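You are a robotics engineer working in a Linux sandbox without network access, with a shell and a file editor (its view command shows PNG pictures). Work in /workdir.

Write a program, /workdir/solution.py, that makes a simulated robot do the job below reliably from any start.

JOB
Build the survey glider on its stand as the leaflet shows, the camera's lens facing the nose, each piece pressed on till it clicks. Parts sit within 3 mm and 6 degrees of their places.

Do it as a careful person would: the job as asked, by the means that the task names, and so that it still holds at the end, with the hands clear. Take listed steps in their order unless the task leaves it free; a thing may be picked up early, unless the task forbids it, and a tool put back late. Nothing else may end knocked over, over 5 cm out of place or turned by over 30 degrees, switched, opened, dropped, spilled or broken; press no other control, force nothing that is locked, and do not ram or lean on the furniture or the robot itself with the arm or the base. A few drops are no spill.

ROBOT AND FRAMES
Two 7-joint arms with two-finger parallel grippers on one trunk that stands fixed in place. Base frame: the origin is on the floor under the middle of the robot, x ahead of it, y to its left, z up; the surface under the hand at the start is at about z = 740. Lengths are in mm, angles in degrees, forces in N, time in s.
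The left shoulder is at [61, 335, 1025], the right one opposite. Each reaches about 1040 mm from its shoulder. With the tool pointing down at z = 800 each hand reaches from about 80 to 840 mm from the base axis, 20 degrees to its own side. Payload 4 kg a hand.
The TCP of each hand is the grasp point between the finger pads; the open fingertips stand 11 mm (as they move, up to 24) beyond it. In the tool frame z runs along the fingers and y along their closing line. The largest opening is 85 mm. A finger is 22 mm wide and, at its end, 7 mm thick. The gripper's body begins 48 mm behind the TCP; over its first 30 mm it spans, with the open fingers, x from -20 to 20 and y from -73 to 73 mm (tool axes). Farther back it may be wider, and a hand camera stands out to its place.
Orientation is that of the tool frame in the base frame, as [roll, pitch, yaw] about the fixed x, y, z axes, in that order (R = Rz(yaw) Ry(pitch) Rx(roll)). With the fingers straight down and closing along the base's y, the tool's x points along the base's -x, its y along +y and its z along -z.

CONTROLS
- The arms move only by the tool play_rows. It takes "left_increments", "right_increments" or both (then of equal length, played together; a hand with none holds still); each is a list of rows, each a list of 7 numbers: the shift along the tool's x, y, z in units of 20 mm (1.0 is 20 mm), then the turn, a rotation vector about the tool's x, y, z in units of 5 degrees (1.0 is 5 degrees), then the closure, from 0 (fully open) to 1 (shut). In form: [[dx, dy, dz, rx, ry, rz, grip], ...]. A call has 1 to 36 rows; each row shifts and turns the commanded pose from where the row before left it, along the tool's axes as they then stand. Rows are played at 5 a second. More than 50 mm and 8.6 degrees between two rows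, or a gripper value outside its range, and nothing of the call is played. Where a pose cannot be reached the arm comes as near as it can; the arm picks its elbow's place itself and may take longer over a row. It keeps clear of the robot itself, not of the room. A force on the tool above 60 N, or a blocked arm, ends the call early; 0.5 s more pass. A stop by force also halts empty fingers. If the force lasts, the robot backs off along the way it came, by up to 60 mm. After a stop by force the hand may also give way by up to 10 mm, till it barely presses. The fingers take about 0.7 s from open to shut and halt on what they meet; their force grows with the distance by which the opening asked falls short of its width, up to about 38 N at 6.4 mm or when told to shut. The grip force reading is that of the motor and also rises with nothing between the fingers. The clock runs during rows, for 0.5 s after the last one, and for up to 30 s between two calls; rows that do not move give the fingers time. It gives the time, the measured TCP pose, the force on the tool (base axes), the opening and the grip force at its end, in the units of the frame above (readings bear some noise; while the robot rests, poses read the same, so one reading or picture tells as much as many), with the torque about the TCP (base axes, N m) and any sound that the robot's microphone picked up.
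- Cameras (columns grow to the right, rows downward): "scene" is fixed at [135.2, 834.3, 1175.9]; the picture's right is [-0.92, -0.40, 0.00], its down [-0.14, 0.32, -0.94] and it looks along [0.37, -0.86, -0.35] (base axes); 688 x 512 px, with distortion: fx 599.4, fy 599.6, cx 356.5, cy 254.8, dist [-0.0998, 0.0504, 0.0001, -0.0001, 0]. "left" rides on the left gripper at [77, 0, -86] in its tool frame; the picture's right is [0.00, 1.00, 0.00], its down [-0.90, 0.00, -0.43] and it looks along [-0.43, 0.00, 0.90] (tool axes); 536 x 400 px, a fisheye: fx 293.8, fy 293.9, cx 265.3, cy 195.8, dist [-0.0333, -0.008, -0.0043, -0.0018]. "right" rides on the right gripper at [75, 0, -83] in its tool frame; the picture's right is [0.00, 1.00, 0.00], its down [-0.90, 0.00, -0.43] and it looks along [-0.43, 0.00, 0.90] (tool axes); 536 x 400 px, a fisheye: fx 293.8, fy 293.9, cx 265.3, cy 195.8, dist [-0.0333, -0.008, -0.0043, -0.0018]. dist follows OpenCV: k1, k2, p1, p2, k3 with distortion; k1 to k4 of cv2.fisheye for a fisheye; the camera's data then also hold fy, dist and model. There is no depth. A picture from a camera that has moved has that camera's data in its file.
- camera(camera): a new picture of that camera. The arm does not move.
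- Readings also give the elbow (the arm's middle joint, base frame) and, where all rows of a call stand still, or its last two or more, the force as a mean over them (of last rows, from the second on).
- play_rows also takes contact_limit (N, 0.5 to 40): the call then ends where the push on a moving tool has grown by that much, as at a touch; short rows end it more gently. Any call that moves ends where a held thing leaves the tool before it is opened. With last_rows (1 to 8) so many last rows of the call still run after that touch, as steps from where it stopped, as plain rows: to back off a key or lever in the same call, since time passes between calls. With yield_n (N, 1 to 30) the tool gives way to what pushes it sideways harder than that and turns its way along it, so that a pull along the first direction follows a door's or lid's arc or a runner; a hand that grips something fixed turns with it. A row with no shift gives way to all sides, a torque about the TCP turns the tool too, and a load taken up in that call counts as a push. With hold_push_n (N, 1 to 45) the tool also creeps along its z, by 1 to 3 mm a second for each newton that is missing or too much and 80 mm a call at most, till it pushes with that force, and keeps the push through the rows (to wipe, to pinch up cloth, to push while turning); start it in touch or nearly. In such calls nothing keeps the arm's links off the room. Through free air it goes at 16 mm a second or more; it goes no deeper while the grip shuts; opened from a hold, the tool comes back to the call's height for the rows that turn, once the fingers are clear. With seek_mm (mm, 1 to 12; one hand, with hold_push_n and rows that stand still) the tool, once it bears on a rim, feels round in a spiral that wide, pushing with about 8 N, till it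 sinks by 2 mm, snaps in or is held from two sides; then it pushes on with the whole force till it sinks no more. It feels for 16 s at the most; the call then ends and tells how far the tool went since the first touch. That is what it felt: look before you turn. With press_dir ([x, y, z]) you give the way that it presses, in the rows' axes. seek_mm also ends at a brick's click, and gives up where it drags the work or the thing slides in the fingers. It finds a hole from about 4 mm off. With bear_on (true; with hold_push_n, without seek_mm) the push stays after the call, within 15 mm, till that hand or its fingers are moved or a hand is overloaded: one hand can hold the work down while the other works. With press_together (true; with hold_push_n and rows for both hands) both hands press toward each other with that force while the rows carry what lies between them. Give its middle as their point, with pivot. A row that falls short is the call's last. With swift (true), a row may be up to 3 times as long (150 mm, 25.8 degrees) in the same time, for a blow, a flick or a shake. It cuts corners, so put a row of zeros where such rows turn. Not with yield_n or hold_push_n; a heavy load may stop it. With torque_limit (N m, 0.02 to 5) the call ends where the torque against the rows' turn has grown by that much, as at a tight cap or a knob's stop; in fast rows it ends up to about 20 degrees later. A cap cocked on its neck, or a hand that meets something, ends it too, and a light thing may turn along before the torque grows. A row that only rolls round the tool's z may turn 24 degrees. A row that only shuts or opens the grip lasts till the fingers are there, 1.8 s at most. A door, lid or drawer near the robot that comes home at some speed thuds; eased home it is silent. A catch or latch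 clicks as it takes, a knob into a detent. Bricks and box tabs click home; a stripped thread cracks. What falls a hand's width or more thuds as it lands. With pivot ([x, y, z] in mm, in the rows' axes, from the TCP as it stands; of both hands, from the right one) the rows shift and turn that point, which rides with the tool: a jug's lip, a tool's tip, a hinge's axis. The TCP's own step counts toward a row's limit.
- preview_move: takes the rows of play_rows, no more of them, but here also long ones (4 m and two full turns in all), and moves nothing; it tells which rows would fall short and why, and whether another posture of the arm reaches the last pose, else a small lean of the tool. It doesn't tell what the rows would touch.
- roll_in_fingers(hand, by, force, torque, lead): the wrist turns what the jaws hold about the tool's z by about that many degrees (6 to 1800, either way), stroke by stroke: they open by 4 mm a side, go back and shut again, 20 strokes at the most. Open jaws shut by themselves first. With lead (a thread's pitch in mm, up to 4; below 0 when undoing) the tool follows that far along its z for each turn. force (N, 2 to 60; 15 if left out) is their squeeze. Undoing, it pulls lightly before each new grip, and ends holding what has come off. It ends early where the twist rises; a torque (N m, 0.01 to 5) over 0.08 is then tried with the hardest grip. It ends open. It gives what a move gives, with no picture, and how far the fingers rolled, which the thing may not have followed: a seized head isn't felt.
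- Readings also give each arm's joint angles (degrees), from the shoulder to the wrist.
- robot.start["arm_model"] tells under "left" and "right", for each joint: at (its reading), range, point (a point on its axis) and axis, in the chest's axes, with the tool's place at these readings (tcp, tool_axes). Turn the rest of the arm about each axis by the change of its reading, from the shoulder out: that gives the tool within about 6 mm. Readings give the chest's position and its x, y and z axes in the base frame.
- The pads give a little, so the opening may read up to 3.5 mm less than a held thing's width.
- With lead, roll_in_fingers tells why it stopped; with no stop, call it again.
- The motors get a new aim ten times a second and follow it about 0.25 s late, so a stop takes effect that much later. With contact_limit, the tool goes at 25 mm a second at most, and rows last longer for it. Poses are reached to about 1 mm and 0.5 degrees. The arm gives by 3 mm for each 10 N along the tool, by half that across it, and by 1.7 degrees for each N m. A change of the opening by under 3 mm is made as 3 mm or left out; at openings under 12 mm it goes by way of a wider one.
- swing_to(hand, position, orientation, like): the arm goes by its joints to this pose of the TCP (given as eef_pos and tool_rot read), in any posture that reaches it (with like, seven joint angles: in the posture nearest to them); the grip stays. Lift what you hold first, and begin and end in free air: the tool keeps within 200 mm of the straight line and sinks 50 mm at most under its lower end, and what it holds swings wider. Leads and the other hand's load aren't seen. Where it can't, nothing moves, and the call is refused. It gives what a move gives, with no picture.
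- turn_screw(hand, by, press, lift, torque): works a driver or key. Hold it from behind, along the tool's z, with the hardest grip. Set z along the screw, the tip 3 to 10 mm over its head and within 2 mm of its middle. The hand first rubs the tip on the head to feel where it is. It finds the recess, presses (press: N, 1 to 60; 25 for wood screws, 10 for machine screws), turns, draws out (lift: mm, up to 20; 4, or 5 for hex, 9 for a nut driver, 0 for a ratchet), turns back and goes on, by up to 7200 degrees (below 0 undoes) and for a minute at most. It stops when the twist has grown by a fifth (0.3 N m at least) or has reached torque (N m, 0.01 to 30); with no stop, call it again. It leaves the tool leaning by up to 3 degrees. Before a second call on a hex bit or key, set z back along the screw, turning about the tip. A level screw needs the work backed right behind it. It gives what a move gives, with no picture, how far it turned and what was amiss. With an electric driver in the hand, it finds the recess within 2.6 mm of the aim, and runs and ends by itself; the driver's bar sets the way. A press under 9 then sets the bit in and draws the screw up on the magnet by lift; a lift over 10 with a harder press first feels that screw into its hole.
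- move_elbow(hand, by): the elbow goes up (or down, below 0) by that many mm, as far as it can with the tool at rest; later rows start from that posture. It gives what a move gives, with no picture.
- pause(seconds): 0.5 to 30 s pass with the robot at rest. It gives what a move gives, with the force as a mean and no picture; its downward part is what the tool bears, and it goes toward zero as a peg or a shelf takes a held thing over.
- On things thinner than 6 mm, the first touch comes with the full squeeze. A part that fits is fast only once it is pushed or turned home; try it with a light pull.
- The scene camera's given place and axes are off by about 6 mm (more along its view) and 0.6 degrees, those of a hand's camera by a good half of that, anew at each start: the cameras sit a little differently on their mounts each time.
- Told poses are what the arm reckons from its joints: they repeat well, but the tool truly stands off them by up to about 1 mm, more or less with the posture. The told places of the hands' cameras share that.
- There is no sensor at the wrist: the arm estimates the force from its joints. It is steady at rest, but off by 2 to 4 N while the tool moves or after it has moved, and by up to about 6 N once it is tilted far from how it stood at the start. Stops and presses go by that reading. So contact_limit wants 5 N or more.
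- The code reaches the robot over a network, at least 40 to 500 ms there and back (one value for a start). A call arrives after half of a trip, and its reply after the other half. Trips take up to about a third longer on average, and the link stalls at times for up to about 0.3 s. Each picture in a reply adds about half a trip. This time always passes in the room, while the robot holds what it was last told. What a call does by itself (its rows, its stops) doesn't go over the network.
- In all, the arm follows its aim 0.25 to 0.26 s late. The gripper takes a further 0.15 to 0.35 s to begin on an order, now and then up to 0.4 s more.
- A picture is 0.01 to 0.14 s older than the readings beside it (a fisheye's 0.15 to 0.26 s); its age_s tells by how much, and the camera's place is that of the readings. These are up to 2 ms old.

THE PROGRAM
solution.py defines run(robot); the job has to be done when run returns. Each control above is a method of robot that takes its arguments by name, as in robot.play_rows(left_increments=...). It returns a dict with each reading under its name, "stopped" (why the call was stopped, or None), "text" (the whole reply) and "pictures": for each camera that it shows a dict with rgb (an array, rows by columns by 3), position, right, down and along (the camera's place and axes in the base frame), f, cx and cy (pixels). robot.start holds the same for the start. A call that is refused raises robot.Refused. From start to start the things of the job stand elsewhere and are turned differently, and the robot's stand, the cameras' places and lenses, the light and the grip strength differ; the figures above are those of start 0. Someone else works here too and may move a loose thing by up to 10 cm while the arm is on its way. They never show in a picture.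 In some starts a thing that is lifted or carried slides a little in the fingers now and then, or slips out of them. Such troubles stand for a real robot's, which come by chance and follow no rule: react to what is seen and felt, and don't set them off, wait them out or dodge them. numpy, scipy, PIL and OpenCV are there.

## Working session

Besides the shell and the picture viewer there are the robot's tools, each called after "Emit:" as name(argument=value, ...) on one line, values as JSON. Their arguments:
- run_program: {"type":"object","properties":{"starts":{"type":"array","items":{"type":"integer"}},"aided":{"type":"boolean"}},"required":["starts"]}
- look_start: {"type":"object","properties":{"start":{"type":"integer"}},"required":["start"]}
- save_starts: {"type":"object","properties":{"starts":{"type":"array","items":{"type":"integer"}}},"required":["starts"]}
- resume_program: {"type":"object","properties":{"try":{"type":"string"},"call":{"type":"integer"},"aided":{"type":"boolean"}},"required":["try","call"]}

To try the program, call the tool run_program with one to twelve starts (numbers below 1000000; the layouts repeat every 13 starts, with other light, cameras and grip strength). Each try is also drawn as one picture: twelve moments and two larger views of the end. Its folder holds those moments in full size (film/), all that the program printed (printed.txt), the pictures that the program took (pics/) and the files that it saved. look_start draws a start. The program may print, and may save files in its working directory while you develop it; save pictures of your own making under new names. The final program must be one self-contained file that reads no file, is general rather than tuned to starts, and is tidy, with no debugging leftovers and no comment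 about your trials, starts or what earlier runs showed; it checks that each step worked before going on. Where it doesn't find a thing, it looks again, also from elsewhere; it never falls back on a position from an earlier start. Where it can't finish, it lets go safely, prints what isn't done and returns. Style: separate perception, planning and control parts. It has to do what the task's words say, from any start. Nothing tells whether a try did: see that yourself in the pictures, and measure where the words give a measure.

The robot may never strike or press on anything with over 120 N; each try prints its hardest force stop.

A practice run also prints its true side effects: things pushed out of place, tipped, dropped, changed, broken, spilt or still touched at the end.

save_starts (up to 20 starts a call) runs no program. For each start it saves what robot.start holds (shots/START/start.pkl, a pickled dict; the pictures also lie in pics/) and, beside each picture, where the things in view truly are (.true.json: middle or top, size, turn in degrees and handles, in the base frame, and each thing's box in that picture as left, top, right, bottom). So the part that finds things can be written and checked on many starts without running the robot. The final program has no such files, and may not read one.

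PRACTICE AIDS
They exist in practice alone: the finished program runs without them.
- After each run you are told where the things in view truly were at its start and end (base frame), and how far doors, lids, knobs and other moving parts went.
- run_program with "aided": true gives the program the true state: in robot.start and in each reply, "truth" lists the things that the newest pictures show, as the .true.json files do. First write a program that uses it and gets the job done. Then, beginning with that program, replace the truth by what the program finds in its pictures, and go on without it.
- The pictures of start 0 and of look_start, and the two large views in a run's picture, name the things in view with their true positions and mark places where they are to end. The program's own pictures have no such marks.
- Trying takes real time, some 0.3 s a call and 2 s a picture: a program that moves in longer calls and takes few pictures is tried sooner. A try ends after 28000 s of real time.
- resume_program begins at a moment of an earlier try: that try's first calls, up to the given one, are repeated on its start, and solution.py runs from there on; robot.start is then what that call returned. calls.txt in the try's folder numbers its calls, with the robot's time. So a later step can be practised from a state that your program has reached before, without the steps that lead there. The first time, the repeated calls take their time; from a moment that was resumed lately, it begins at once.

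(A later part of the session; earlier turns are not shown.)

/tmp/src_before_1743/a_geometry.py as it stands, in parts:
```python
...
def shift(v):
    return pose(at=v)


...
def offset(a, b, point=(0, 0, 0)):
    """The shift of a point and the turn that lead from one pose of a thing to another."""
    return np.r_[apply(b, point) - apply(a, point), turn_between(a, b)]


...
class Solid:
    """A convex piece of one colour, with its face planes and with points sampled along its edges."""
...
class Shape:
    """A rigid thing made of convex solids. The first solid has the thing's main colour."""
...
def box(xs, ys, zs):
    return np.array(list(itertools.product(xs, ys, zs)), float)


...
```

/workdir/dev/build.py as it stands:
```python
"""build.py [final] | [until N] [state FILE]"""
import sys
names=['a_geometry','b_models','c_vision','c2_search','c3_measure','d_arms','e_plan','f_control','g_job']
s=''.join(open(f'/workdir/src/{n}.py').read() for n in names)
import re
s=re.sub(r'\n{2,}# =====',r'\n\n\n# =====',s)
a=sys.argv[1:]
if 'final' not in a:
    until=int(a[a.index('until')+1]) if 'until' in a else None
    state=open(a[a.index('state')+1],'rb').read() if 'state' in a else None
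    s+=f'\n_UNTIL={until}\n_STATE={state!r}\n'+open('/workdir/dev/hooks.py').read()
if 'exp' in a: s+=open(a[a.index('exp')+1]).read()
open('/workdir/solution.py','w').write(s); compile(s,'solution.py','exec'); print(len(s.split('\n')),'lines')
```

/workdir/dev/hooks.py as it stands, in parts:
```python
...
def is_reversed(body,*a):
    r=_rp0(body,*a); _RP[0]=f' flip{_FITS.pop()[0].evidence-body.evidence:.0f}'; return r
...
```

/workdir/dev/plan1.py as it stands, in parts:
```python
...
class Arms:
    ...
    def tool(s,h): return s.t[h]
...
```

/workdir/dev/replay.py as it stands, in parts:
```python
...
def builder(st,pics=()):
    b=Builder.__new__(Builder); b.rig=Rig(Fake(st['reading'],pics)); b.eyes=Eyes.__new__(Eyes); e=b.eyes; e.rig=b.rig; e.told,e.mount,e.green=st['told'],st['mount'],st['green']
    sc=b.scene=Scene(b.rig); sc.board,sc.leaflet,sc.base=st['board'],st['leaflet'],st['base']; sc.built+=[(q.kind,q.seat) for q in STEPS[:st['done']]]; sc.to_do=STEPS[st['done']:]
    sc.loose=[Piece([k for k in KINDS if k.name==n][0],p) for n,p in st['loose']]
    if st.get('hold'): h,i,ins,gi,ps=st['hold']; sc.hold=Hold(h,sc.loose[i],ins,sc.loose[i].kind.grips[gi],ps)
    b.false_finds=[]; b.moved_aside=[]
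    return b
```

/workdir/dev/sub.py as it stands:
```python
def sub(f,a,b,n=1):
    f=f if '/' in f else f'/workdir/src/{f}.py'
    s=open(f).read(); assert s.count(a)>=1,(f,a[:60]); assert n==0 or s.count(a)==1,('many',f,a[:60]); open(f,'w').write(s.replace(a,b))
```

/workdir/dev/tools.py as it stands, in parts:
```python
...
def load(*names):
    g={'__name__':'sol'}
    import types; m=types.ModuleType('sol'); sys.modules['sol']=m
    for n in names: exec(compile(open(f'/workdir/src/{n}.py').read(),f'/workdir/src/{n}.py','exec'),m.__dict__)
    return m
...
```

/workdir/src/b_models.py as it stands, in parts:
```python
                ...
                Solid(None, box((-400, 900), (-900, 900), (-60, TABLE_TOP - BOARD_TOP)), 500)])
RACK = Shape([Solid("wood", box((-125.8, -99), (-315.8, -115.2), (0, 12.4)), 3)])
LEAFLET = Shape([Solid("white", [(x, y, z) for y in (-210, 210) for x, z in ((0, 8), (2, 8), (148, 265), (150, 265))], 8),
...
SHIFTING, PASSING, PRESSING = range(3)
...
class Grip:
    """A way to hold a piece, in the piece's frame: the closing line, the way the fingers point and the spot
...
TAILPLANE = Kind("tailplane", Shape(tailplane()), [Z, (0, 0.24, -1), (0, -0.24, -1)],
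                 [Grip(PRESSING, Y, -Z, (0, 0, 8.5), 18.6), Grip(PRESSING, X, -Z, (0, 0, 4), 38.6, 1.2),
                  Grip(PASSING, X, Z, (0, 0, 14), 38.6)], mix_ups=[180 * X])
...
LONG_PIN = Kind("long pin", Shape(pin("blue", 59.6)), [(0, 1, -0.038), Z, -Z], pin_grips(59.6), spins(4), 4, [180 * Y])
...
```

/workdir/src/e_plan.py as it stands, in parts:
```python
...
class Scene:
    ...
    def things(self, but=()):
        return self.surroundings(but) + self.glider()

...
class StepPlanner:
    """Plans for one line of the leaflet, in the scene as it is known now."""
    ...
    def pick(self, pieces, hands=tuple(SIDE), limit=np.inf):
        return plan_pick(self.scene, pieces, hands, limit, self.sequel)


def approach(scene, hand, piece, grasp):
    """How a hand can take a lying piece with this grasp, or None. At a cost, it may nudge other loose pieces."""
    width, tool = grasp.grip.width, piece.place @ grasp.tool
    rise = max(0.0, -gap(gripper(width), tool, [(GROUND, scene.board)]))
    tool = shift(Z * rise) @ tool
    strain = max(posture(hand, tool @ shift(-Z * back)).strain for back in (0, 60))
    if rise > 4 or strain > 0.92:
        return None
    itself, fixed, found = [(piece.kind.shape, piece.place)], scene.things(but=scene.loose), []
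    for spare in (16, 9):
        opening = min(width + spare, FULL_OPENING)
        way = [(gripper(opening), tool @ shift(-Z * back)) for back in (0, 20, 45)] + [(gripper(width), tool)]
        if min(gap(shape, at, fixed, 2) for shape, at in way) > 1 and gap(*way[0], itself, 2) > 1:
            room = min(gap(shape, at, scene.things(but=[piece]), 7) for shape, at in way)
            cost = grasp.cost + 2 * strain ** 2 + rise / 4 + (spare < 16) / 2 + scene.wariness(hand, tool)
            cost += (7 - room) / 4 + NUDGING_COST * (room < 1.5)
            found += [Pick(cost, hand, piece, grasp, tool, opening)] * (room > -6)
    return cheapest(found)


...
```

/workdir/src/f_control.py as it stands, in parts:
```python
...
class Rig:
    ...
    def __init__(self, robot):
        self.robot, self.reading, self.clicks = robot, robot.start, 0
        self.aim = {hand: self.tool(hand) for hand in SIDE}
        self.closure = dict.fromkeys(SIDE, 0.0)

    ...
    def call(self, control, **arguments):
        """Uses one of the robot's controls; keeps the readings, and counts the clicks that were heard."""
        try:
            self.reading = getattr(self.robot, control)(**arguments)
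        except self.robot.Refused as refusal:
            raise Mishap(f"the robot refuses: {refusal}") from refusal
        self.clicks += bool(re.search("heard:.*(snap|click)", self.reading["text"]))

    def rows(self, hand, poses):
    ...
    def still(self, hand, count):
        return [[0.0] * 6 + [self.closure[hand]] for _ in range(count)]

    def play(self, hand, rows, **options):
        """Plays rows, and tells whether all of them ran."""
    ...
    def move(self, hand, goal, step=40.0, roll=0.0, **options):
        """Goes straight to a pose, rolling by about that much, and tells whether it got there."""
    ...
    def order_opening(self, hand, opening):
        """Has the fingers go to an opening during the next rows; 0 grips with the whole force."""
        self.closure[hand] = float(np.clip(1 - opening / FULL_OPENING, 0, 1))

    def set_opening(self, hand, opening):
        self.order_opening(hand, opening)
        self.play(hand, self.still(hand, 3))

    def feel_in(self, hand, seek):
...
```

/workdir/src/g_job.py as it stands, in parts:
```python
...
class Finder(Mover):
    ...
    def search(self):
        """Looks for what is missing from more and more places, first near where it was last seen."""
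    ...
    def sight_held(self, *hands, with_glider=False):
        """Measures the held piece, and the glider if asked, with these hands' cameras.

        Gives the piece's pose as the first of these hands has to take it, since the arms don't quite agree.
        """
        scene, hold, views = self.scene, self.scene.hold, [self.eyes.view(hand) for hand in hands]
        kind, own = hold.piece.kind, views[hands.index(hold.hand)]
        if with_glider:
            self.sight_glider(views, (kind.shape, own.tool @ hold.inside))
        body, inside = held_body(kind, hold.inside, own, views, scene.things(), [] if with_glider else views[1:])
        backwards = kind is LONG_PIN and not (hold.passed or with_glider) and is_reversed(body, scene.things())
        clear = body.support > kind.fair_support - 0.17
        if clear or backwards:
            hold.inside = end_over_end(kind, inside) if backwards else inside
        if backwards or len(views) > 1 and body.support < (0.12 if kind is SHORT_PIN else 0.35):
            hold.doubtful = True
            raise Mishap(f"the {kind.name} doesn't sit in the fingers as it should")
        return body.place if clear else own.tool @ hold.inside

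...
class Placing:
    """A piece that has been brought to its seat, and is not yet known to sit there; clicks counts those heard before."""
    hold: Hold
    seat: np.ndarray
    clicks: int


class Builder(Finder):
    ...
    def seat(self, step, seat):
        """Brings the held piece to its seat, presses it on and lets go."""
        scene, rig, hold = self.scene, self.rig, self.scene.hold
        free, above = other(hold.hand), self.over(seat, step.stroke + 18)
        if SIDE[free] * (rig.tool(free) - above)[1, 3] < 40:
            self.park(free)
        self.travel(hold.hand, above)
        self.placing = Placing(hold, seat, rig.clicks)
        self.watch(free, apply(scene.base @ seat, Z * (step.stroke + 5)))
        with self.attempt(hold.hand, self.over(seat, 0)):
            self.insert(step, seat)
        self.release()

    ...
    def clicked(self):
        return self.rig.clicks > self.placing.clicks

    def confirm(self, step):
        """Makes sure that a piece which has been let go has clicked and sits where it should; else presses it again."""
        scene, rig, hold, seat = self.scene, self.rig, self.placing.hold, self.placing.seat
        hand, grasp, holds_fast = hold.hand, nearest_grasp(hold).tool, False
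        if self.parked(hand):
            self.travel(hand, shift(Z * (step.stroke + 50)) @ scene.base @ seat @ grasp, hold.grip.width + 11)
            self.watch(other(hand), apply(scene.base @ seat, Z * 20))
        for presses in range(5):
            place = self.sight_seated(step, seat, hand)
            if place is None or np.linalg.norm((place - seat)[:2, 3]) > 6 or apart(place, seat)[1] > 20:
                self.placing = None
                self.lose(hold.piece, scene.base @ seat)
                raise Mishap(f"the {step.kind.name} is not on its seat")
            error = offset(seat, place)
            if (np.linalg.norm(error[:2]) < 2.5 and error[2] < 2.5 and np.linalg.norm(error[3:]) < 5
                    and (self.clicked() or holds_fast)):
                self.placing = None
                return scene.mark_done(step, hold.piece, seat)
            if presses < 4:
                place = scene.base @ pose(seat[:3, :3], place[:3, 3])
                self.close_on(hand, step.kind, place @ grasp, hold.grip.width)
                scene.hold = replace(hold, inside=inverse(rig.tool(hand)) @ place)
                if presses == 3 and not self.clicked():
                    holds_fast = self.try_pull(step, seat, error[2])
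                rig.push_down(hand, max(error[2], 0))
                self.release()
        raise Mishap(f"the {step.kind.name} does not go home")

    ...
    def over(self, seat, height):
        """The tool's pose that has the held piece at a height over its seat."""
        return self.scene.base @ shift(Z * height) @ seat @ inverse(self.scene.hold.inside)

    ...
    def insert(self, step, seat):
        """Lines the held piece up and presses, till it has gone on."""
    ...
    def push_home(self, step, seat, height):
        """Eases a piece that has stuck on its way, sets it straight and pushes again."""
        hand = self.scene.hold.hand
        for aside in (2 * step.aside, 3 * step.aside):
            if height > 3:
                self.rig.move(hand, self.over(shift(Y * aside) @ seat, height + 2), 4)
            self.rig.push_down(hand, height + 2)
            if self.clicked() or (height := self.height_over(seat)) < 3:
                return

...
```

View /workdir/runs/019_start6/film.png

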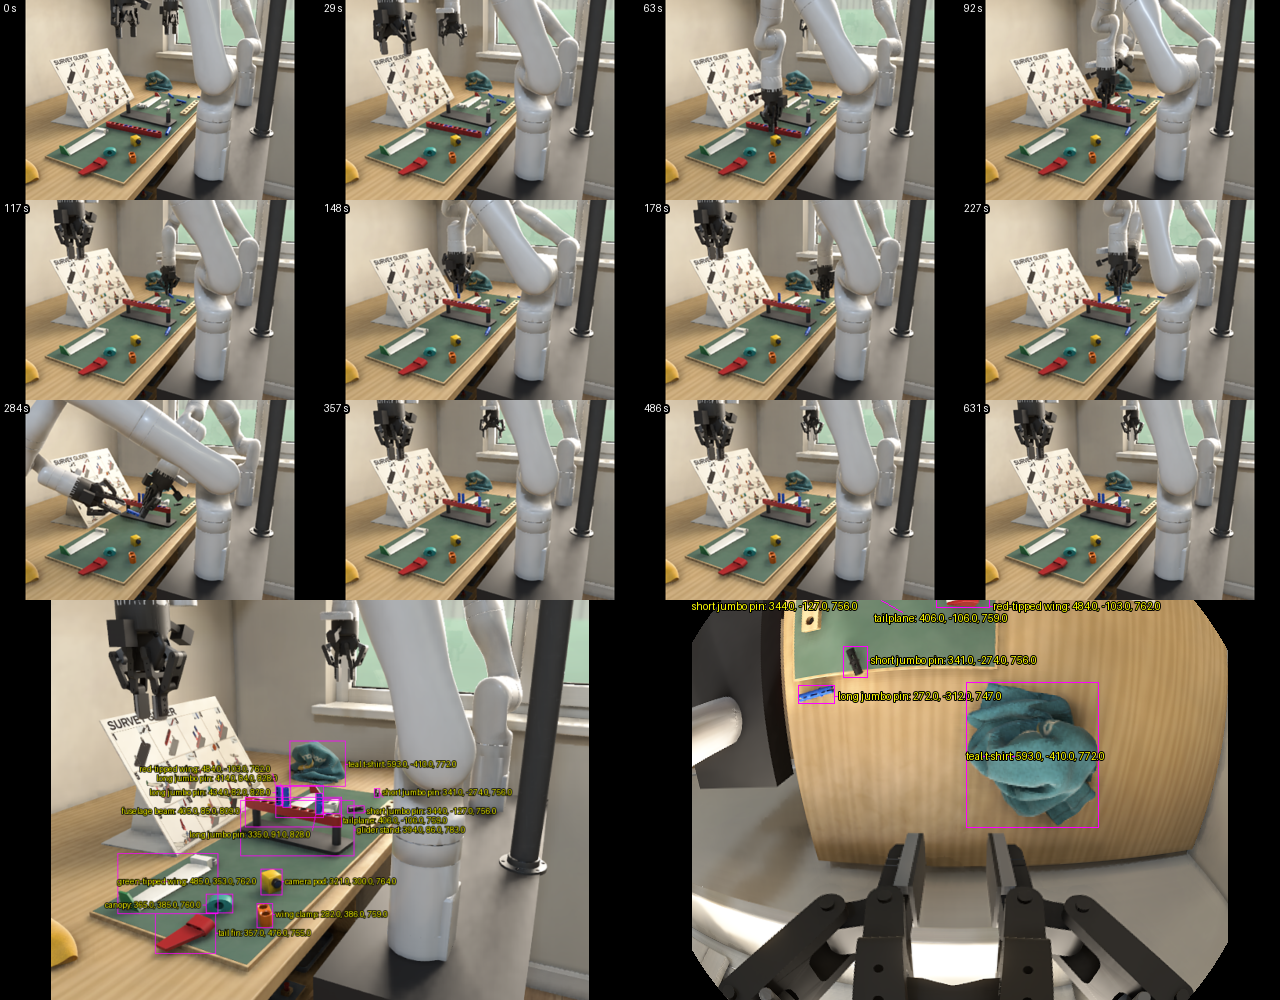

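```bash
cd /workdir && cat > /tmp/e3.py <<'EOF'
import sys; sys.path.insert(0,'/workdir/dev')
from sub import sub
sub('b_models','''RACK = Shape(''','''BOARD_EDGE = Shape([Solid(None, box((-151, 151), (-391, 391), (-60, -1.5)), 10)])
RACK = Shape(''')
sub('e_plan','''    itself, fixed, found = [(piece.kind.shape, piece.place)], scene.things(but=scene.loose), []
''','''    itself, found = [(piece.kind.shape, piece.place)], []
    fixed = [(BOARD_EDGE, scene.board), *scene.things(but=scene.loose)]
''')
sub('b_models','Grip(PRESSING, Y, -Z, (0, 0, 8.5), 18.6)','Grip(PRESSING, Y, -Z, (0, 0, 9.5), 18.6)')
sub('f_control','self.robot, self.reading, self.clicks = robot, robot.start, 0','self.robot, self.reading, self.sounds = robot, robot.start, []')
sub('f_control','''keeps the readings, and counts the clicks that were heard."""''','''keeps the readings, and the sounds of pieces snapping on or popping off."""''')
sub('f_control','''        self.clicks += bool(re.search("heard:.*(snap|click)", self.reading["text"]))
''','''        self.sounds += re.findall("snap|pop", " ".join(re.findall("heard:.*", self.reading["text"])))
''')
sub('f_control','''        self.order_opening(hand, opening)
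        self.play(hand, self.still(hand, 3))
''','''        """Waits for the fingers to get to an opening; a second time if a stop by force has halted them."""
        self.order_opening(hand, opening)
        if not self.play(hand, self.still(hand, 3)):
            self.play(hand, self.still(hand, 5))
''')
sub('g_job','clicks counts those heard before."""','heard counts the sounds before."""')
sub('g_job','    clicks: int','    heard: int')
sub('g_job','Placing(hold, seat, rig.clicks)','Placing(hold, seat, len(rig.sounds))')
sub('g_job','''        return self.rig.clicks > self.placing.clicks
''','''        """Whether the piece that is being placed has snapped on, and has not popped off again."""
        return self.rig.sounds[self.placing.heard:][-1:] == ["snap"]
''')
sub('g_job','backwards = kind is LONG_PIN and not (hold.passed or with_glider) and is_reversed(body, scene.things())','backwards = kind is LONG_PIN and len(views) > 1 and not hold.passed and is_reversed(body, scene.things())')
sub('g_job','''        """Eases a piece that has stuck on its way, sets it straight and pushes again."""
        hand = self.scene.hold.hand
        for aside in (2 * step.aside, 3 * step.aside):
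            if height > 3:
                self.rig.move(hand, self.over(shift(Y * aside) @ seat, height + 2), 4)
''','''        """Eases a piece that has gone on without a click, sets it straight and pushes again."""
        hand = self.scene.hold.hand
        for aside in (2 * step.aside, 3 * step.aside):
            self.rig.move(hand, self.over(shift(Y * aside * (height > 3)) @ seat, height + 2), 4)
''')
sub('g_job','''            error = offset(seat, place)
            if (np.linalg.norm(error[:2]) < 2.5 and error[2] < 2.5 and np.linalg.norm(error[3:]) < 5
                    and (self.clicked() or holds_fast)):
''','''            error, askew = offset(seat, place), np.linalg.norm(offset(seat, place, step.kind.shape.centre)[:2])
            in_place = np.linalg.norm(error[:2]) < 2.5 and error[2] < 2.5 and np.linalg.norm(error[3:]) < 5
            if in_place and (askew < 2.2 or presses > 1) and (self.clicked() or holds_fast):
''')
EOF
python3 /tmp/e3.py; python3 dev/build.py; cat > /tmp/t6.py <<'EOF'
import sys; sys.path.insert(0,'/workdir/dev')
from replay import *
st=pickle.load(open('/workdir/runs/019_start6/mishap_1.pkl','rb')); b=builder(st); sc=b.scene
p=StepPlanner(sc,sc.to_do[0]).pick([q for q in sc.loose if q.kind is LONG_PIN]); print(p.hand,p.grasp.grip,p.cost,p.opening,p.tool.round(1))
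EOF
python3 /tmp/t6.py
```

```text
2425 lines
left Grip(use=0, closing=array([1., 0., 0.]), pointing=array([-0., -1., -0.]), tips=(0, -4.5, 54.6), width=11.8, cost=0.0) 9.577888455399545 20.8 [[-1.000e+00 -1.000e-01  0.000e+00  2.467e+02]
 [-1.000e-01  1.000e+00  0.000e+00 -3.156e+02]
 [-0.000e+00  0.000e+00 -1.000e+00  7.652e+02]
 [ 0.000e+00  0.000e+00  0.000e+00  1.000e+00]]
```

Emit:
run_program(starts=[26,14,28,29,30,32,31,33,34,35,36,37])

```text
start 26: the program ran to its end; ended at 1295 s after 582 calls; force stops 0; side effects: none; picture: runs/020_start26/film.png
truly, at the start (base frame, mm): glider stand middle [508.0, 40.0, 783.0], turned -90.0 degrees; fuselage beam middle [490.0, 132.0, 759.0], turned -90.0 degrees; long jumbo pin middle [388.0, -65.0, 756.0], turned 111.0 degrees; long jumbo pin middle [404.0, -333.0, 756.0], turned 160.0 degrees; long jumbo pin middle [451.0, -174.0, 756.0], turned -54.0 degrees; long jumbo pin middle [354.0, -324.0, 755.0], turned 128.0 degrees; short jumbo pin middle [514.0, -150.0, 756.0], turned 44.0 degrees; short jumbo pin middle [422.0, -133.0, 756.0], turned -54.0 degrees; green-tipped wing middle [641.0, 349.0, 762.0], turned -167.0 degrees; red-tipped wing middle [598.0, -160.0, 762.0], turned -92.0 degrees; wing clamp middle [427.0, 317.0, 759.0], turned -159.0 degrees; tailplane middle [488.0, -276.0, 759.0], turned 54.0 degrees; tail fin middle [487.0, 317.0, 756.0], turned 61.0 degrees; canopy middle [549.0, 250.0, 760.0], turned -163.0 degrees; camera pod middle [468.0, 214.0, 764.0], turned 140.0 degrees; glider board middle [500.0, 40.0, 750.0], turned -90.0 degrees
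truly, at the end (base frame, mm): glider stand middle [508.0, 41.0, 783.0], turned -90.0 degrees; fuselage beam middle [498.0, 41.0, 809.0], turned -90.0 degrees; long jumbo pin middle [488.0, 41.0, 829.0], turned -76.0 degrees; long jumbo pin middle [588.0, 41.0, 828.0], turned -79.0 degrees; long jumbo pin middle [468.0, 41.0, 829.0], turned 168.0 degrees; green-tipped wing middle [479.0, 131.0, 832.0], turned -90.0 degrees; red-tipped wing middle [479.0, -50.0, 832.0], turned -90.0 degrees; wing clamp middle [478.0, 41.0, 848.0], turned -89.0 degrees; tailplane middle [580.0, 41.0, 828.0], turned -89.0 degrees; tail fin middle [583.0, 41.0, 873.0], turned -91.0 degrees; canopy middle [428.0, 41.0, 833.0], turned 91.0 degrees; camera pod middle [524.0, 41.0, 834.0], turned -90.0 degrees; teal t-shirt middle [693.0, -460.0, 772.0], its own corners (two of the hem, then the upper outer ends) [[614.0, -465.0, 741.0], [686.0, -456.0, 741.0], [743.0, -559.0, 741.0], [638.0, -384.0, 741.0]], the middle of its top edge [777.0, -483.0, 745.0], 21% lying open; duster middle [681.0, 564.0, 758.0], its own corners [[774.0, 616.0, 745.0], [772.0, 529.0, 750.0], [589.0, 558.0, 741.0], [642.0, 650.0, 741.0]], 25% lying open
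beam on the stand: done
long pin in hole 3: done
long pin in hole 4: done
long pin in hole 8: done
long pin in hole 9: done
short pin in hole 1: done
short pin in hole 6: done
green-tipped wing: done
red-tipped wing: done
wing clamp: done
tailplane: done
fin: done
canopy: done
camera pod: done
The glider is built.

start 14: the program did not end by itself; ended at 563 s after 409 calls; force stops 0; side effects: none; picture: runs/020_start14/film.png
truly, at the start (base frame, mm): glider stand middle [508.0, -10.0, 783.0], turned -90.0 degrees; fuselage beam middle [444.0, 93.0, 759.0], turned -98.0 degrees; long jumbo pin middle [355.0, 11.0, 755.0], turned -120.0 degrees; long jumbo pin middle [465.0, -175.0, 756.0], turned -10.0 degrees; long jumbo pin middle [435.0, -299.0, 756.0], turned 72.0 degrees; long jumbo pin middle [422.0, -242.0, 756.0], turned -24.0 degrees; short jumbo pin middle [454.0, -232.0, 756.0], turned 43.0 degrees; short jumbo pin middle [431.0, -355.0, 756.0], turned -64.0 degrees; green-tipped wing middle [612.0, 319.0, 762.0], turned -88.0 degrees; red-tipped wing middle [598.0, -210.0, 762.0], turned -92.0 degrees; wing clamp middle [459.0, 336.0, 759.0], turned 150.0 degrees; tailplane middle [521.0, -244.0, 759.0], turned -84.0 degrees; tail fin middle [516.0, 335.0, 756.0], turned 99.0 degrees; canopy middle [429.0, 164.0, 760.0], turned 152.0 degrees; camera pod middle [493.0, 236.0, 764.0], turned -20.0 degrees; glider board middle [500.0, -10.0, 750.0], turned -90.0 degrees
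truly, at the end (base frame, mm): glider stand middle [508.0, -10.0, 783.0], turned -90.0 degrees; fuselage beam middle [498.0, -10.0, 809.0], turned -90.0 degrees; long jumbo pin middle [469.0, -10.0, 828.0], turned -81.0 degrees; long jumbo pin middle [488.0, -10.0, 828.0], turned -81.0 degrees; long jumbo pin middle [568.0, -10.0, 828.0], turned 167.0 degrees; long jumbo pin middle [588.0, -10.0, 828.0], turned -100.0 degrees; short jumbo pin middle [428.0, -10.0, 818.0], turned -12.0 degrees; short jumbo pin middle [528.0, -10.0, 818.0], turned -164.0 degrees; green-tipped wing middle [480.0, 80.0, 832.0], turned -90.0 degrees; red-tipped wing middle [598.0, -211.0, 762.0], turned -92.0 degrees; wing clamp middle [459.0, 336.0, 759.0], turned 150.0 degrees; tailplane middle [522.0, -244.0, 759.0], turned -84.0 degrees; tail fin middle [516.0, 335.0, 756.0], turned 99.0 degrees; canopy middle [412.0, 154.0, 760.0], turned 151.0 degrees; camera pod middle [493.0, 236.0, 764.0], turned -20.0 degrees; glider board middle [500.0, -10.0, 750.0], turned -90.0 degrees
beam on the stand: done
long pin in hole 3: done
long pin in hole 4: done
long pin in hole 8: done
long pin in hole 9: done
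short pin in hole 1: done
short pin in hole 6: done

start 28: the program ran to its end; ended at 407 s after 312 calls; force stops 0; side effects: gl pin3 on the floor; picture: runs/020_start28/film.png
truly, at the start (base frame, mm): glider stand middle [658.0, -10.0, 783.0], turned -90.0 degrees; fuselage beam middle [679.0, 64.0, 759.0], turned 89.0 degrees; long jumbo pin middle [528.0, 143.0, 756.0], turned -63.0 degrees; long jumbo pin middle [612.0, -193.0, 756.0], turned 60.0 degrees; long jumbo pin middle [522.0, -362.0, 756.0], turned 11.0 degrees; long jumbo pin middle [649.0, -368.0, 756.0], turned -60.0 degrees; short jumbo pin middle [639.0, -311.0, 756.0], turned -76.0 degrees; short jumbo pin middle [585.0, -298.0, 756.0], turned 65.0 degrees; green-tipped wing middle [743.0, 246.0, 762.0], turned -88.0 degrees; red-tipped wing middle [748.0, -210.0, 762.0], turned -92.0 degrees; wing clamp middle [571.0, 228.0, 759.0], turned -114.0 degrees; tailplane middle [670.0, -215.0, 759.0], turned -87.0 degrees; tail fin middle [579.0, 303.0, 756.0], turned 167.0 degrees; canopy middle [611.0, 163.0, 760.0], turned -51.0 degrees; camera pod middle [660.0, 251.0, 764.0], turned 54.0 degrees; glider board middle [650.0, -10.0, 750.0], turned -90.0 degrees
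truly, at the end (base frame, mm): glider stand middle [658.0, -10.0, 783.0], turned -90.0 degrees; fuselage beam middle [668.0, -10.0, 809.0], turned 90.0 degrees; long jumbo pin middle [678.0, -10.0, 828.0], turned -101.0 degrees; long jumbo pin middle [598.0, -10.0, 828.0], turned -171.0 degrees; long jumbo pin middle [698.0, -10.0, 828.0], turned -81.0 degrees; short jumbo pin middle [640.0, -311.0, 756.0], turned -76.0 degrees; short jumbo pin middle [585.0, -298.0, 756.0], turned 65.0 degrees; green-tipped wing middle [743.0, 246.0, 762.0], turned -88.0 degrees; red-tipped wing middle [748.0, -210.0, 762.0], turned -92.0 degrees; wing clamp middle [571.0, 228.0, 759.0], turned -114.0 degrees; tailplane middle [671.0, -215.0, 759.0], turned -87.0 degrees; tail fin middle [579.0, 303.0, 756.0], turned 167.0 degrees; canopy middle [611.0, 163.0, 760.0], turned -51.0 degrees; camera pod middle [660.0, 251.0, 764.0], turned 54.0 degrees
beam on the stand: done
long pin in hole 3: done
long pin in hole 4: done
long pin in hole 8: the piece has slipped out of the fingers
long pin in hole 8: done
long pin in hole 9: the piece has slipped out of the fingers
Stopping: the long pin is nowhere to be seen.
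Not done: long pin in hole 9, short pin in hole 1, short pin in hole 6, green-tipped wing, red-tipped wing, wing clamp, tailplane, fin, canopy, camera pod.

start 29: the program ran to its end; ended at 1171 s after 590 calls; force stops 0; side effects: none; picture: runs/020_start29/film.png
truly, at the start (base frame, mm): glider stand middle [458.0, -10.0, 783.0], turned -90.0 degrees; fuselage beam middle [440.0, 82.0, 759.0], turned -90.0 degrees; long jumbo pin middle [316.0, -91.0, 756.0], turned 24.0 degrees; long jumbo pin middle [393.0, -379.0, 756.0], turned 62.0 degrees; long jumbo pin middle [445.0, -184.0, 756.0], turned 75.0 degrees; long jumbo pin middle [378.0, -316.0, 756.0], turned -68.0 degrees; short jumbo pin middle [369.0, -169.0, 756.0], turned -37.0 degrees; short jumbo pin middle [490.0, -200.0, 756.0], turned -29.0 degrees; green-tipped wing middle [543.0, 246.0, 762.0], turned -88.0 degrees; red-tipped wing middle [548.0, -210.0, 762.0], turned -92.0 degrees; wing clamp middle [372.0, 347.0, 759.0], turned -160.0 degrees; tailplane middle [453.0, -299.0, 759.0], turned 105.0 degrees; tail fin middle [446.0, 315.0, 756.0], turned -113.0 degrees; canopy middle [370.0, 226.0, 760.0], turned 16.0 degrees; camera pod middle [476.0, 181.0, 764.0], turned 137.0 degrees; glider board middle [450.0, -10.0, 750.0], turned -90.0 degrees
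truly, at the end (base frame, mm): glider stand middle [459.0, -9.0, 783.0], turned -90.0 degrees; fuselage beam middle [449.0, -9.0, 809.0], turned -90.0 degrees; long jumbo pin middle [539.0, -9.0, 828.0], turned -81.0 degrees; long jumbo pin middle [419.0, -9.0, 829.0], turned -100.0 degrees; long jumbo pin middle [519.0, -9.0, 828.0], turned -80.0 degrees; long jumbo pin middle [439.0, -10.0, 829.0], turned -100.0 degrees; green-tipped wing middle [430.0, 81.0, 832.0], turned -90.0 degrees; red-tipped wing middle [430.0, -100.0, 832.0], turned -90.0 degrees; wing clamp middle [429.0, -9.0, 848.0], turned 86.0 degrees; tailplane middle [531.0, -9.0, 828.0], turned -88.0 degrees; tail fin middle [534.0, -9.0, 873.0], turned -89.0 degrees; canopy middle [379.0, -9.0, 833.0], turned 88.0 degrees; camera pod middle [475.0, -9.0, 834.0], turned -90.0 degrees; teal t-shirt middle [643.0, -510.0, 772.0], its own corners (two of the hem, then the upper outer ends) [[564.0, -515.0, 741.0], [636.0, -506.0, 741.0], [693.0, -609.0, 741.0], [588.0, -434.0, 741.0]], the middle of its top edge [727.0, -533.0, 745.0], 21% lying open; duster middle [631.0, 514.0, 758.0], its own corners [[725.0, 566.0, 745.0], [722.0, 479.0, 750.0], [539.0, 508.0, 741.0], [592.0, 600.0, 741.0]], 25% lying open
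beam on the stand: done
long pin in hole 3: done
long pin in hole 4: done
long pin in hole 8: done
long pin in hole 9: done
short pin in hole 1: done
short pin in hole 6: done
green-tipped wing: done
red-tipped wing: done
wing clamp: done
tailplane: done
fin: done
canopy: done
camera pod: done
The glider is built.

start 30: the program ran to its end; ended at 1172 s after 625 calls; force stops 0; side effects: none; picture: runs/020_start30/film.png
truly, at the start (base frame, mm): glider stand middle [508.0, 40.0, 783.0], turned -90.0 degrees; fuselage beam middle [490.0, 132.0, 759.0], turned -90.0 degrees; long jumbo pin middle [342.0, -170.0, 753.0], turned -144.0 degrees; long jumbo pin middle [451.0, -210.0, 756.0], turned -42.0 degrees; long jumbo pin middle [428.0, -299.0, 756.0], turned -28.0 degrees; long jumbo pin middle [415.0, -208.0, 756.0], turned -8.0 degrees; short jumbo pin middle [358.0, -240.0, 756.0], turned -16.0 degrees; short jumbo pin middle [447.0, -135.0, 756.0], turned 2.0 degrees; green-tipped wing middle [593.0, 296.0, 762.0], turned -88.0 degrees; red-tipped wing middle [598.0, -160.0, 762.0], turned -92.0 degrees; wing clamp middle [424.0, 311.0, 759.0], turned -89.0 degrees; tailplane middle [507.0, -295.0, 759.0], turned 86.0 degrees; tail fin middle [467.0, 273.0, 756.0], turned 174.0 degrees; canopy middle [494.0, 393.0, 760.0], turned 113.0 degrees; camera pod middle [416.0, 367.0, 764.0], turned 51.0 degrees; glider board middle [500.0, 40.0, 750.0], turned -90.0 degrees
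truly, at the end (base frame, mm): glider stand middle [508.0, 40.0, 783.0], turned -90.0 degrees; fuselage beam middle [497.0, 40.0, 809.0], turned -90.0 degrees; long jumbo pin middle [568.0, 41.0, 828.0], turned -98.0 degrees; long jumbo pin middle [488.0, 40.0, 828.0], turned -100.0 degrees; long jumbo pin middle [468.0, 40.0, 828.0], turned 170.0 degrees; long jumbo pin middle [588.0, 41.0, 828.0], turned -99.0 degrees; green-tipped wing middle [478.0, 131.0, 832.0], turned -90.0 degrees; red-tipped wing middle [478.0, -50.0, 832.0], turned -90.0 degrees; wing clamp middle [478.0, 40.0, 848.0], turned -90.0 degrees; tailplane middle [580.0, 41.0, 828.0], turned -90.0 degrees; tail fin middle [583.0, 41.0, 873.0], turned -91.0 degrees; canopy middle [428.0, 40.0, 833.0], turned -89.0 degrees; camera pod middle [524.0, 40.0, 834.0], turned -90.0 degrees; teal t-shirt middle [693.0, -460.0, 772.0], its own corners (two of the hem, then the upper outer ends) [[614.0, -465.0, 741.0], [686.0, -456.0, 741.0], [743.0, -559.0, 741.0], [638.0, -384.0, 741.0]], the middle of its top edge [777.0, -483.0, 745.0], 21% lying open; duster middle [681.0, 564.0, 758.0], its own corners [[774.0, 616.0, 745.0], [772.0, 529.0, 750.0], [589.0, 558.0, 741.0], [642.0, 650.0, 741.0]], 25% lying open
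beam on the stand: done
long pin in hole 3: done
long pin in hole 4: done
long pin in hole 8: done
long pin in hole 9: done
short pin in hole 1: done
short pin in hole 6: done
green-tipped wing: done
red-tipped wing: done
wing clamp: done
tailplane: done
fin: done
canopy: done
camera pod: done
The glider is built.

start 32: the simulator could not run this start; take another

start 31: the program ran to its end; ended at 1319 s after 621 calls; force stops 0; side effects: none; picture: runs/020_start31/film.png
truly, at the start (base frame, mm): glider stand middle [458.0, -60.0, 783.0], turned -90.0 degrees; fuselage beam middle [437.0, 64.0, 759.0], turned -90.0 degrees; long jumbo pin middle [265.0, -235.0, 747.0], turned -4.0 degrees; long jumbo pin middle [352.0, -436.0, 756.0], turned 62.0 degrees; long jumbo pin middle [460.0, -229.0, 756.0], turned -30.0 degrees; long jumbo pin middle [338.0, -360.0, 779.0], turned -90.0 degrees; short jumbo pin middle [384.0, -222.0, 756.0], turned -18.0 degrees; short jumbo pin middle [335.0, -395.0, 756.0], turned -70.0 degrees; green-tipped wing middle [539.0, 194.0, 762.0], turned 80.0 degrees; red-tipped wing middle [548.0, -261.0, 762.0], turned -92.0 degrees; wing clamp middle [449.0, 109.0, 759.0], turned 83.0 degrees; tailplane middle [427.0, -341.0, 759.0], turned -128.0 degrees; tail fin middle [435.0, 323.0, 752.0], turned 100.0 degrees; canopy middle [428.0, 257.0, 760.0], turned 8.0 degrees; camera pod middle [461.0, 171.0, 764.0], turned 90.0 degrees; glider leaflet middle [728.0, -65.0, 873.0], turned -93.0 degrees
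truly, at the end (base frame, mm): glider stand middle [458.0, -60.0, 783.0], turned -90.0 degrees; fuselage beam middle [448.0, -60.0, 809.0], turned -90.0 degrees; long jumbo pin middle [518.0, -60.0, 829.0], turned 14.0 degrees; long jumbo pin middle [438.0, -60.0, 828.0], turned -78.0 degrees; long jumbo pin middle [418.0, -60.0, 828.0], turned -79.0 degrees; long jumbo pin middle [538.0, -60.0, 829.0], turned -77.0 degrees; green-tipped wing middle [429.0, 30.0, 832.0], turned -90.0 degrees; red-tipped wing middle [430.0, -151.0, 832.0], turned -89.0 degrees; wing clamp middle [428.0, -60.0, 848.0], turned 89.0 degrees; tailplane middle [531.0, -60.0, 828.0], turned -90.0 degrees; tail fin middle [534.0, -60.0, 873.0], turned -88.0 degrees; canopy middle [378.0, -60.0, 833.0], turned 90.0 degrees; camera pod middle [474.0, -60.0, 834.0], turned -91.0 degrees; duster middle [631.0, 464.0, 758.0], its own corners [[725.0, 516.0, 745.0], [722.0, 429.0, 750.0], [540.0, 457.0, 741.0], [593.0, 550.0, 741.0]], 25% lying open; teal t-shirt middle [643.0, -561.0, 772.0], its own corners (two of the hem, then the upper outer ends) [[564.0, -565.0, 741.0], [636.0, -557.0, 741.0], [692.0, -659.0, 741.0], [588.0, -484.0, 741.0]], the middle of its top edge [727.0, -583.0, 745.0], 21% lying open; glider board middle [450.0, -60.0, 750.0], turned -90.0 degrees
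beam on the stand: done
long pin in hole 3: done
long pin in hole 4: done
long pin in hole 8: done
long pin in hole 9: done
short pin in hole 1: done
short pin in hole 6: the short pin is no longer where it was seen
short pin in hole 6: done
green-tipped wing: done
red-tipped wing: the fingers can't get at the red-tipped wing
red-tipped wing: done
wing clamp: done
tailplane: done
fin: done
canopy: done
camera pod: done
The glider is built.

start 33: the program ran to its end; ended at 1263 s after 642 calls; force stops 0; side effects: none; picture: runs/020_start33/film.png
truly, at the start (base frame, mm): glider stand middle [374.0, -30.0, 783.0], turned 89.0 degrees; fuselage beam middle [429.0, 55.0, 759.0], turned 83.0 degrees; long jumbo pin middle [279.0, -119.0, 756.0], turned 91.0 degrees; long jumbo pin middle [364.0, -266.0, 756.0], turned 169.0 degrees; long jumbo pin middle [360.0, -378.0, 756.0], turned -131.0 degrees; long jumbo pin middle [260.0, -257.0, 756.0], turned -177.0 degrees; short jumbo pin middle [328.0, -332.0, 756.0], turned 84.0 degrees; short jumbo pin middle [451.0, -384.0, 756.0], turned 172.0 degrees; green-tipped wing middle [493.0, 196.0, 762.0], turned -88.0 degrees; red-tipped wing middle [456.0, -226.0, 762.0], turned -115.0 degrees; wing clamp middle [289.0, 280.0, 759.0], turned -92.0 degrees; tailplane middle [294.0, -432.0, 759.0], turned -6.0 degrees; tail fin middle [404.0, 218.0, 756.0], turned -69.0 degrees; canopy middle [310.0, 120.0, 764.0], turned -78.0 degrees; camera pod middle [373.0, 167.0, 764.0], turned 30.0 degrees; glider board middle [400.0, -60.0, 750.0], turned -90.0 degrees
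truly, at the end (base frame, mm): glider stand middle [374.0, -30.0, 783.0], turned 89.0 degrees; fuselage beam middle [364.0, -30.0, 809.0], turned -91.0 degrees; long jumbo pin middle [334.0, -30.0, 829.0], turned -101.0 degrees; long jumbo pin middle [354.0, -30.0, 829.0], turned 101.0 degrees; long jumbo pin middle [434.0, -31.0, 828.0], turned -102.0 degrees; long jumbo pin middle [454.0, -31.0, 828.0], turned -101.0 degrees; green-tipped wing middle [346.0, 61.0, 832.0], turned -91.0 degrees; red-tipped wing middle [344.0, -120.0, 832.0], turned -91.0 degrees; wing clamp middle [344.0, -30.0, 848.0], turned 88.0 degrees; tailplane middle [446.0, -31.0, 828.0], turned -91.0 degrees; tail fin middle [449.0, -31.0, 873.0], turned -92.0 degrees; canopy middle [294.0, -29.0, 833.0], turned 91.0 degrees; camera pod middle [390.0, -30.0, 834.0], turned -90.0 degrees; duster middle [581.0, 464.0, 758.0], its own corners [[675.0, 516.0, 745.0], [672.0, 429.0, 750.0], [489.0, 458.0, 741.0], [542.0, 550.0, 741.0]], 25% lying open; teal t-shirt middle [593.0, -560.0, 772.0], its own corners (two of the hem, then the upper outer ends) [[514.0, -565.0, 741.0], [586.0, -556.0, 741.0], [643.0, -659.0, 741.0], [538.0, -484.0, 741.0]], the middle of its top edge [677.0, -583.0, 745.0], 21% lying open; glider leaflet middle [668.0, -116.0, 873.0], turned -89.0 degrees
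beam on the stand: done
long pin in hole 3: done
long pin in hole 4: done
long pin in hole 8: done
long pin in hole 9: there is no clear way for the left hand
long pin in hole 9: there is no clear way for the left hand
long pin in hole 9: done
short pin in hole 1: done
short pin in hole 6: done
green-tipped wing: done
red-tipped wing: done
wing clamp: done
tailplane: done
fin: the piece has slipped out of the fingers
fin: done
canopy: done
camera pod: done
The glider is built.

start 34: the program ran to its end; ended at 1224 s after 550 calls; force stops 0; side effects: none; picture: runs/020_start34/film.png
truly, at the start (base frame, mm): glider stand middle [467.0, -21.0, 783.0], turned -108.0 degrees; fuselage beam middle [490.0, 82.0, 759.0], turned -90.0 degrees; long jumbo pin middle [388.0, -140.0, 779.0], turned -90.0 degrees; long jumbo pin middle [435.0, -322.0, 756.0], turned 149.0 degrees; long jumbo pin middle [456.0, -169.0, 756.0], turned -163.0 degrees; long jumbo pin middle [503.0, -340.0, 756.0], turned -123.0 degrees; short jumbo pin middle [461.0, -364.0, 756.0], turned -105.0 degrees; short jumbo pin middle [360.0, -320.0, 756.0], turned -177.0 degrees; green-tipped wing middle [593.0, 246.0, 762.0], turned -88.0 degrees; red-tipped wing middle [598.0, -210.0, 762.0], turned -92.0 degrees; wing clamp middle [475.0, 247.0, 759.0], turned -116.0 degrees; tailplane middle [520.0, -215.0, 759.0], turned -87.0 degrees; tail fin middle [386.0, 195.0, 756.0], turned 47.0 degrees; canopy middle [406.0, 336.0, 760.0], turned -156.0 degrees; camera pod middle [444.0, 190.0, 764.0], turned -27.0 degrees; teal t-shirt middle [693.0, -510.0, 772.0], its own corners (two of the hem, then the upper outer ends) [[614.0, -515.0, 741.0], [686.0, -506.0,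 741.0], [743.0, -609.0, 741.0], [638.0, -434.0, 741.0]], the middle of its top edge [777.0, -533.0, 745.0], 21% lying open
truly, at the end (base frame, mm): glider stand middle [467.0, -21.0, 783.0], turned -108.0 degrees; fuselage beam middle [477.0, -24.0, 809.0], turned 72.0 degrees; long jumbo pin middle [505.0, -33.0, 829.0], turned 88.0 degrees; long jumbo pin middle [410.0, -3.0, 829.0], turned 174.0 degrees; long jumbo pin middle [391.0, 4.0, 829.0], turned -95.0 degrees; long jumbo pin middle [486.0, -27.0, 828.0], turned -118.0 degrees; green-tipped wing middle [466.0, -116.0, 832.0], turned 72.0 degrees; red-tipped wing middle [522.0, 56.0, 832.0], turned 72.0 degrees; wing clamp middle [495.0, -30.0, 848.0], turned -105.0 degrees; tailplane middle [398.0, 1.0, 828.0], turned 72.0 degrees; tail fin middle [395.0, 2.0, 873.0], turned 72.0 degrees; canopy middle [543.0, -46.0, 833.0], turned -109.0 degrees; camera pod middle [452.0, -16.0, 834.0], turned 73.0 degrees; teal t-shirt middle [693.0, -510.0, 772.0], its own corners (two of the hem, then the upper outer ends) [[614.0, -515.0, 741.0], [686.0, -506.0, 741.0], [743.0, -609.0, 741.0], [638.0, -434.0, 741.0]], the middle of its top edge [777.0, -533.0, 745.0], 21% lying open; duster middle [681.0, 514.0, 758.0], its own corners [[775.0, 566.0, 745.0], [772.0, 479.0, 750.0], [589.0, 508.0, 741.0], [642.0, 600.0, 741.0]], 25% lying open
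beam on the stand: done
long pin in hole 3: done
long pin in hole 4: done
long pin in hole 8: done
long pin in hole 9: done
short pin in hole 1: done
short pin in hole 6: done
green-tipped wing: done
red-tipped wing: done
wing clamp: done
tailplane: done
fin: done
canopy: done
camera pod: done
The glider is built.

start 35: the program ran to its end; ended at 1137 s after 591 calls; force stops 0; side effects: none; picture: runs/020_start35/film.png
truly, at the start (base frame, mm): glider stand middle [458.0, -10.0, 783.0], turned -90.0 degrees; fuselage beam middle [440.0, 82.0, 759.0], turned -90.0 degrees; long jumbo pin middle [331.0, 51.0, 756.0], turned 64.0 degrees; long jumbo pin middle [409.0, -238.0, 756.0], turned -54.0 degrees; long jumbo pin middle [361.0, -354.0, 756.0], turned -159.0 degrees; long jumbo pin middle [422.0, -278.0, 756.0], turned 7.0 degrees; short jumbo pin middle [443.0, -373.0, 756.0], turned -13.0 degrees; short jumbo pin middle [308.0, -382.0, 756.0], turned -60.0 degrees; green-tipped wing middle [581.0, 319.0, 762.0], turned -137.0 degrees; red-tipped wing middle [552.0, -293.0, 762.0], turned -93.0 degrees; wing clamp middle [424.0, 239.0, 759.0], turned -174.0 degrees; tailplane middle [478.0, -209.0, 759.0], turned -93.0 degrees; tail fin middle [390.0, 332.0, 756.0], turned 173.0 degrees; canopy middle [334.0, 266.0, 760.0], turned -72.0 degrees; camera pod middle [355.0, 183.0, 764.0], turned 26.0 degrees; glider board middle [450.0, -10.0, 750.0], turned -90.0 degrees
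truly, at the end (base frame, mm): glider stand middle [459.0, -9.0, 783.0], turned -90.0 degrees; fuselage beam middle [448.0, -9.0, 809.0], turned -90.0 degrees; long jumbo pin middle [419.0, -9.0, 829.0], turned -13.0 degrees; long jumbo pin middle [519.0, -9.0, 829.0], turned -79.0 degrees; long jumbo pin middle [439.0, -9.0, 828.0], turned -102.0 degrees; long jumbo pin middle [539.0, -9.0, 829.0], turned -99.0 degrees; green-tipped wing middle [430.0, 82.0, 832.0], turned -90.0 degrees; red-tipped wing middle [430.0, -100.0, 832.0], turned -90.0 degrees; wing clamp middle [429.0, -9.0, 848.0], turned 90.0 degrees; tailplane middle [531.0, -9.0, 828.0], turned -89.0 degrees; tail fin middle [534.0, -9.0, 873.0], turned -90.0 degrees; canopy middle [379.0, -9.0, 833.0], turned -88.0 degrees; camera pod middle [475.0, -9.0, 834.0], turned -90.0 degrees; teal t-shirt middle [643.0, -510.0, 772.0], its own corners (two of the hem, then the upper outer ends) [[564.0, -515.0, 741.0], [636.0, -506.0, 741.0], [693.0, -609.0, 741.0], [588.0, -434.0, 741.0]], the middle of its top edge [727.0, -533.0, 745.0], 21% lying open; duster middle [631.0, 514.0, 758.0], its own corners [[725.0, 566.0, 745.0], [722.0, 479.0, 750.0], [539.0, 508.0, 741.0], [592.0, 600.0, 741.0]], 25% lying open
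beam on the stand: done
long pin in hole 3: done
long pin in hole 4: done
long pin in hole 8: done
long pin in hole 9: done
short pin in hole 1: done
short pin in hole 6: done
green-tipped wing: done
red-tipped wing: done
wing clamp: done
tailplane: done
fin: done
canopy: done
camera pod: done
The glider is built.

start 36: the program did not end by itself; ended at 968 s after 488 calls; force stops 0; side effects: gl tail is still touched; picture: runs/020_start36/film.png
truly, at the start (base frame, mm): glider stand middle [408.0, -60.0, 783.0], turned -90.0 degrees; fuselage beam middle [334.0, 71.0, 759.0], turned -111.0 degrees; long jumbo pin middle [263.0, -68.0, 756.0], turned -27.0 degrees; long jumbo pin middle [410.0, -381.0, 756.0], turned 30.0 degrees; long jumbo pin middle [336.0, -438.0, 756.0], turned 177.0 degrees; long jumbo pin middle [299.0, -458.0, 753.0], turned -44.0 degrees; short jumbo pin middle [324.0, -341.0, 756.0], turned -16.0 degrees; short jumbo pin middle [351.0, -253.0, 756.0], turned 70.0 degrees; green-tipped wing middle [493.0, 196.0, 762.0], turned -88.0 degrees; red-tipped wing middle [498.0, -260.0, 762.0], turned -92.0 degrees; wing clamp middle [307.0, 264.0, 759.0], turned -85.0 degrees; tailplane middle [420.0, -265.0, 759.0], turned -87.0 degrees; tail fin middle [365.0, 319.0, 756.0], turned -172.0 degrees; canopy middle [424.0, 301.0, 760.0], turned -33.0 degrees; camera pod middle [390.0, 160.0, 764.0], turned 88.0 degrees; glider board middle [400.0, -60.0, 750.0], turned -90.0 degrees
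truly, at the end (base frame, mm): glider stand middle [408.0, -60.0, 783.0], turned -90.0 degrees; fuselage beam middle [398.0, -60.0, 809.0], turned -90.0 degrees; long jumbo pin middle [388.0, -60.0, 829.0], turned -78.0 degrees; long jumbo pin middle [368.0, -60.0, 829.0], turned 104.0 degrees; long jumbo pin middle [468.0, -60.0, 828.0], turned -172.0 degrees; long jumbo pin middle [488.0, -60.0, 828.0], turned -149.0 degrees; short jumbo pin middle [428.0, -60.0, 818.0], turned 174.0 degrees; short jumbo pin middle [328.0, -60.0, 818.0], turned -168.0 degrees; green-tipped wing middle [380.0, 30.0, 832.0], turned -90.0 degrees; red-tipped wing middle [378.0, -151.0, 832.0], turned -91.0 degrees; wing clamp middle [378.0, -60.0, 848.0], turned 88.0 degrees; tailplane middle [480.0, -61.0, 885.0], turned -91.0 degrees; tail fin middle [365.0, 318.0, 756.0], turned -172.0 degrees; canopy middle [424.0, 301.0, 760.0], turned -33.0 degrees; camera pod middle [370.0, 165.0, 764.0], turned 89.0 degrees; glider board middle [400.0, -60.0, 750.0], turned -90.0 degrees
beam on the stand: done
long pin in hole 3: done
long pin in hole 4: the long pin doesn't sit in the fingers as it should
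long pin in hole 4: done
long pin in hole 8: done
long pin in hole 9: done
short pin in hole 1: done
short pin in hole 6: done
green-tipped wing: done
red-tipped wing: done
wing clamp: done

start 37: the program ran to its end; ended at 1338 s after 574 calls; force stops 0; side effects: none; picture: runs/020_start37/film.png
truly, at the start (base frame, mm): glider stand middle [458.0, -60.0, 783.0], turned -90.0 degrees; fuselage beam middle [440.0, 32.0, 759.0], turned -90.0 degrees; long jumbo pin middle [314.0, -161.0, 756.0], turned 77.0 degrees; long jumbo pin middle [491.0, -245.0, 756.0], turned 60.0 degrees; long jumbo pin middle [407.0, -237.0, 756.0], turned -58.0 degrees; long jumbo pin middle [335.0, -423.0, 756.0], turned -59.0 degrees; short jumbo pin middle [445.0, -216.0, 756.0], turned 14.0 degrees; short jumbo pin middle [364.0, -274.0, 756.0], turned 12.0 degrees; green-tipped wing middle [524.0, 163.0, 762.0], turned -93.0 degrees; red-tipped wing middle [548.0, -260.0, 762.0], turned -92.0 degrees; wing clamp middle [343.0, 128.0, 759.0], turned 120.0 degrees; tailplane middle [425.0, -381.0, 759.0], turned -45.0 degrees; tail fin middle [346.0, 312.0, 756.0], turned -164.0 degrees; canopy middle [458.0, 300.0, 760.0], turned 71.0 degrees; camera pod middle [422.0, 224.0, 764.0], turned 48.0 degrees; teal t-shirt middle [643.0, -560.0, 772.0], its own corners (two of the hem, then the upper outer ends) [[564.0, -565.0, 741.0], [636.0, -556.0, 741.0], [693.0, -659.0, 741.0], [588.0, -484.0, 741.0]], the middle of its top edge [727.0, -583.0, 745.0], 21% lying open
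truly, at the end (base frame, mm): glider stand middle [458.0, -60.0, 783.0], turned -90.0 degrees; fuselage beam middle [448.0, -60.0, 809.0], turned -90.0 degrees; long jumbo pin middle [418.0, -60.0, 828.0], turned -10.0 degrees; long jumbo pin middle [518.0, -60.0, 828.0], turned -169.0 degrees; long jumbo pin middle [538.0, -60.0, 828.0], turned -79.0 degrees; long jumbo pin middle [438.0, -60.0, 828.0], turned 79.0 degrees; green-tipped wing middle [429.0, 31.0, 832.0], turned -90.0 degrees; red-tipped wing middle [428.0, -151.0, 832.0], turned -91.0 degrees; wing clamp middle [428.0, -60.0, 848.0], turned 90.0 degrees; tailplane middle [531.0, -60.0, 828.0], turned -90.0 degrees; tail fin middle [534.0, -60.0, 873.0], turned -90.0 degrees; canopy middle [378.0, -60.0, 833.0], turned -92.0 degrees; camera pod middle [474.0, -60.0, 834.0], turned -90.0 degrees; duster middle [631.0, 464.0, 758.0], its own corners [[725.0, 516.0, 745.0], [722.0, 429.0, 750.0], [539.0, 458.0, 741.0], [592.0, 550.0, 741.0]], 25% lying open; teal t-shirt middle [643.0, -560.0, 772.0], its own corners (two of the hem, then the upper outer ends) [[564.0, -565.0, 741.0], [636.0, -556.0, 741.0], [693.0, -659.0, 741.0], [588.0, -484.0, 741.0]], the middle of its top edge [727.0, -583.0, 745.0], 21% lying open; glider leaflet middle [742.0, -176.0, 873.0], turned -97.0 degrees
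beam on the stand: done
long pin in hole 3: done
long pin in hole 4: done
long pin in hole 8: done
long pin in hole 9: done
short pin in hole 1: done
short pin in hole 6: done
green-tipped wing: done
red-tipped wing: done
wing clamp: done
tailplane: done
fin: done
canopy: done
camera pod: done
The glider is built.
```

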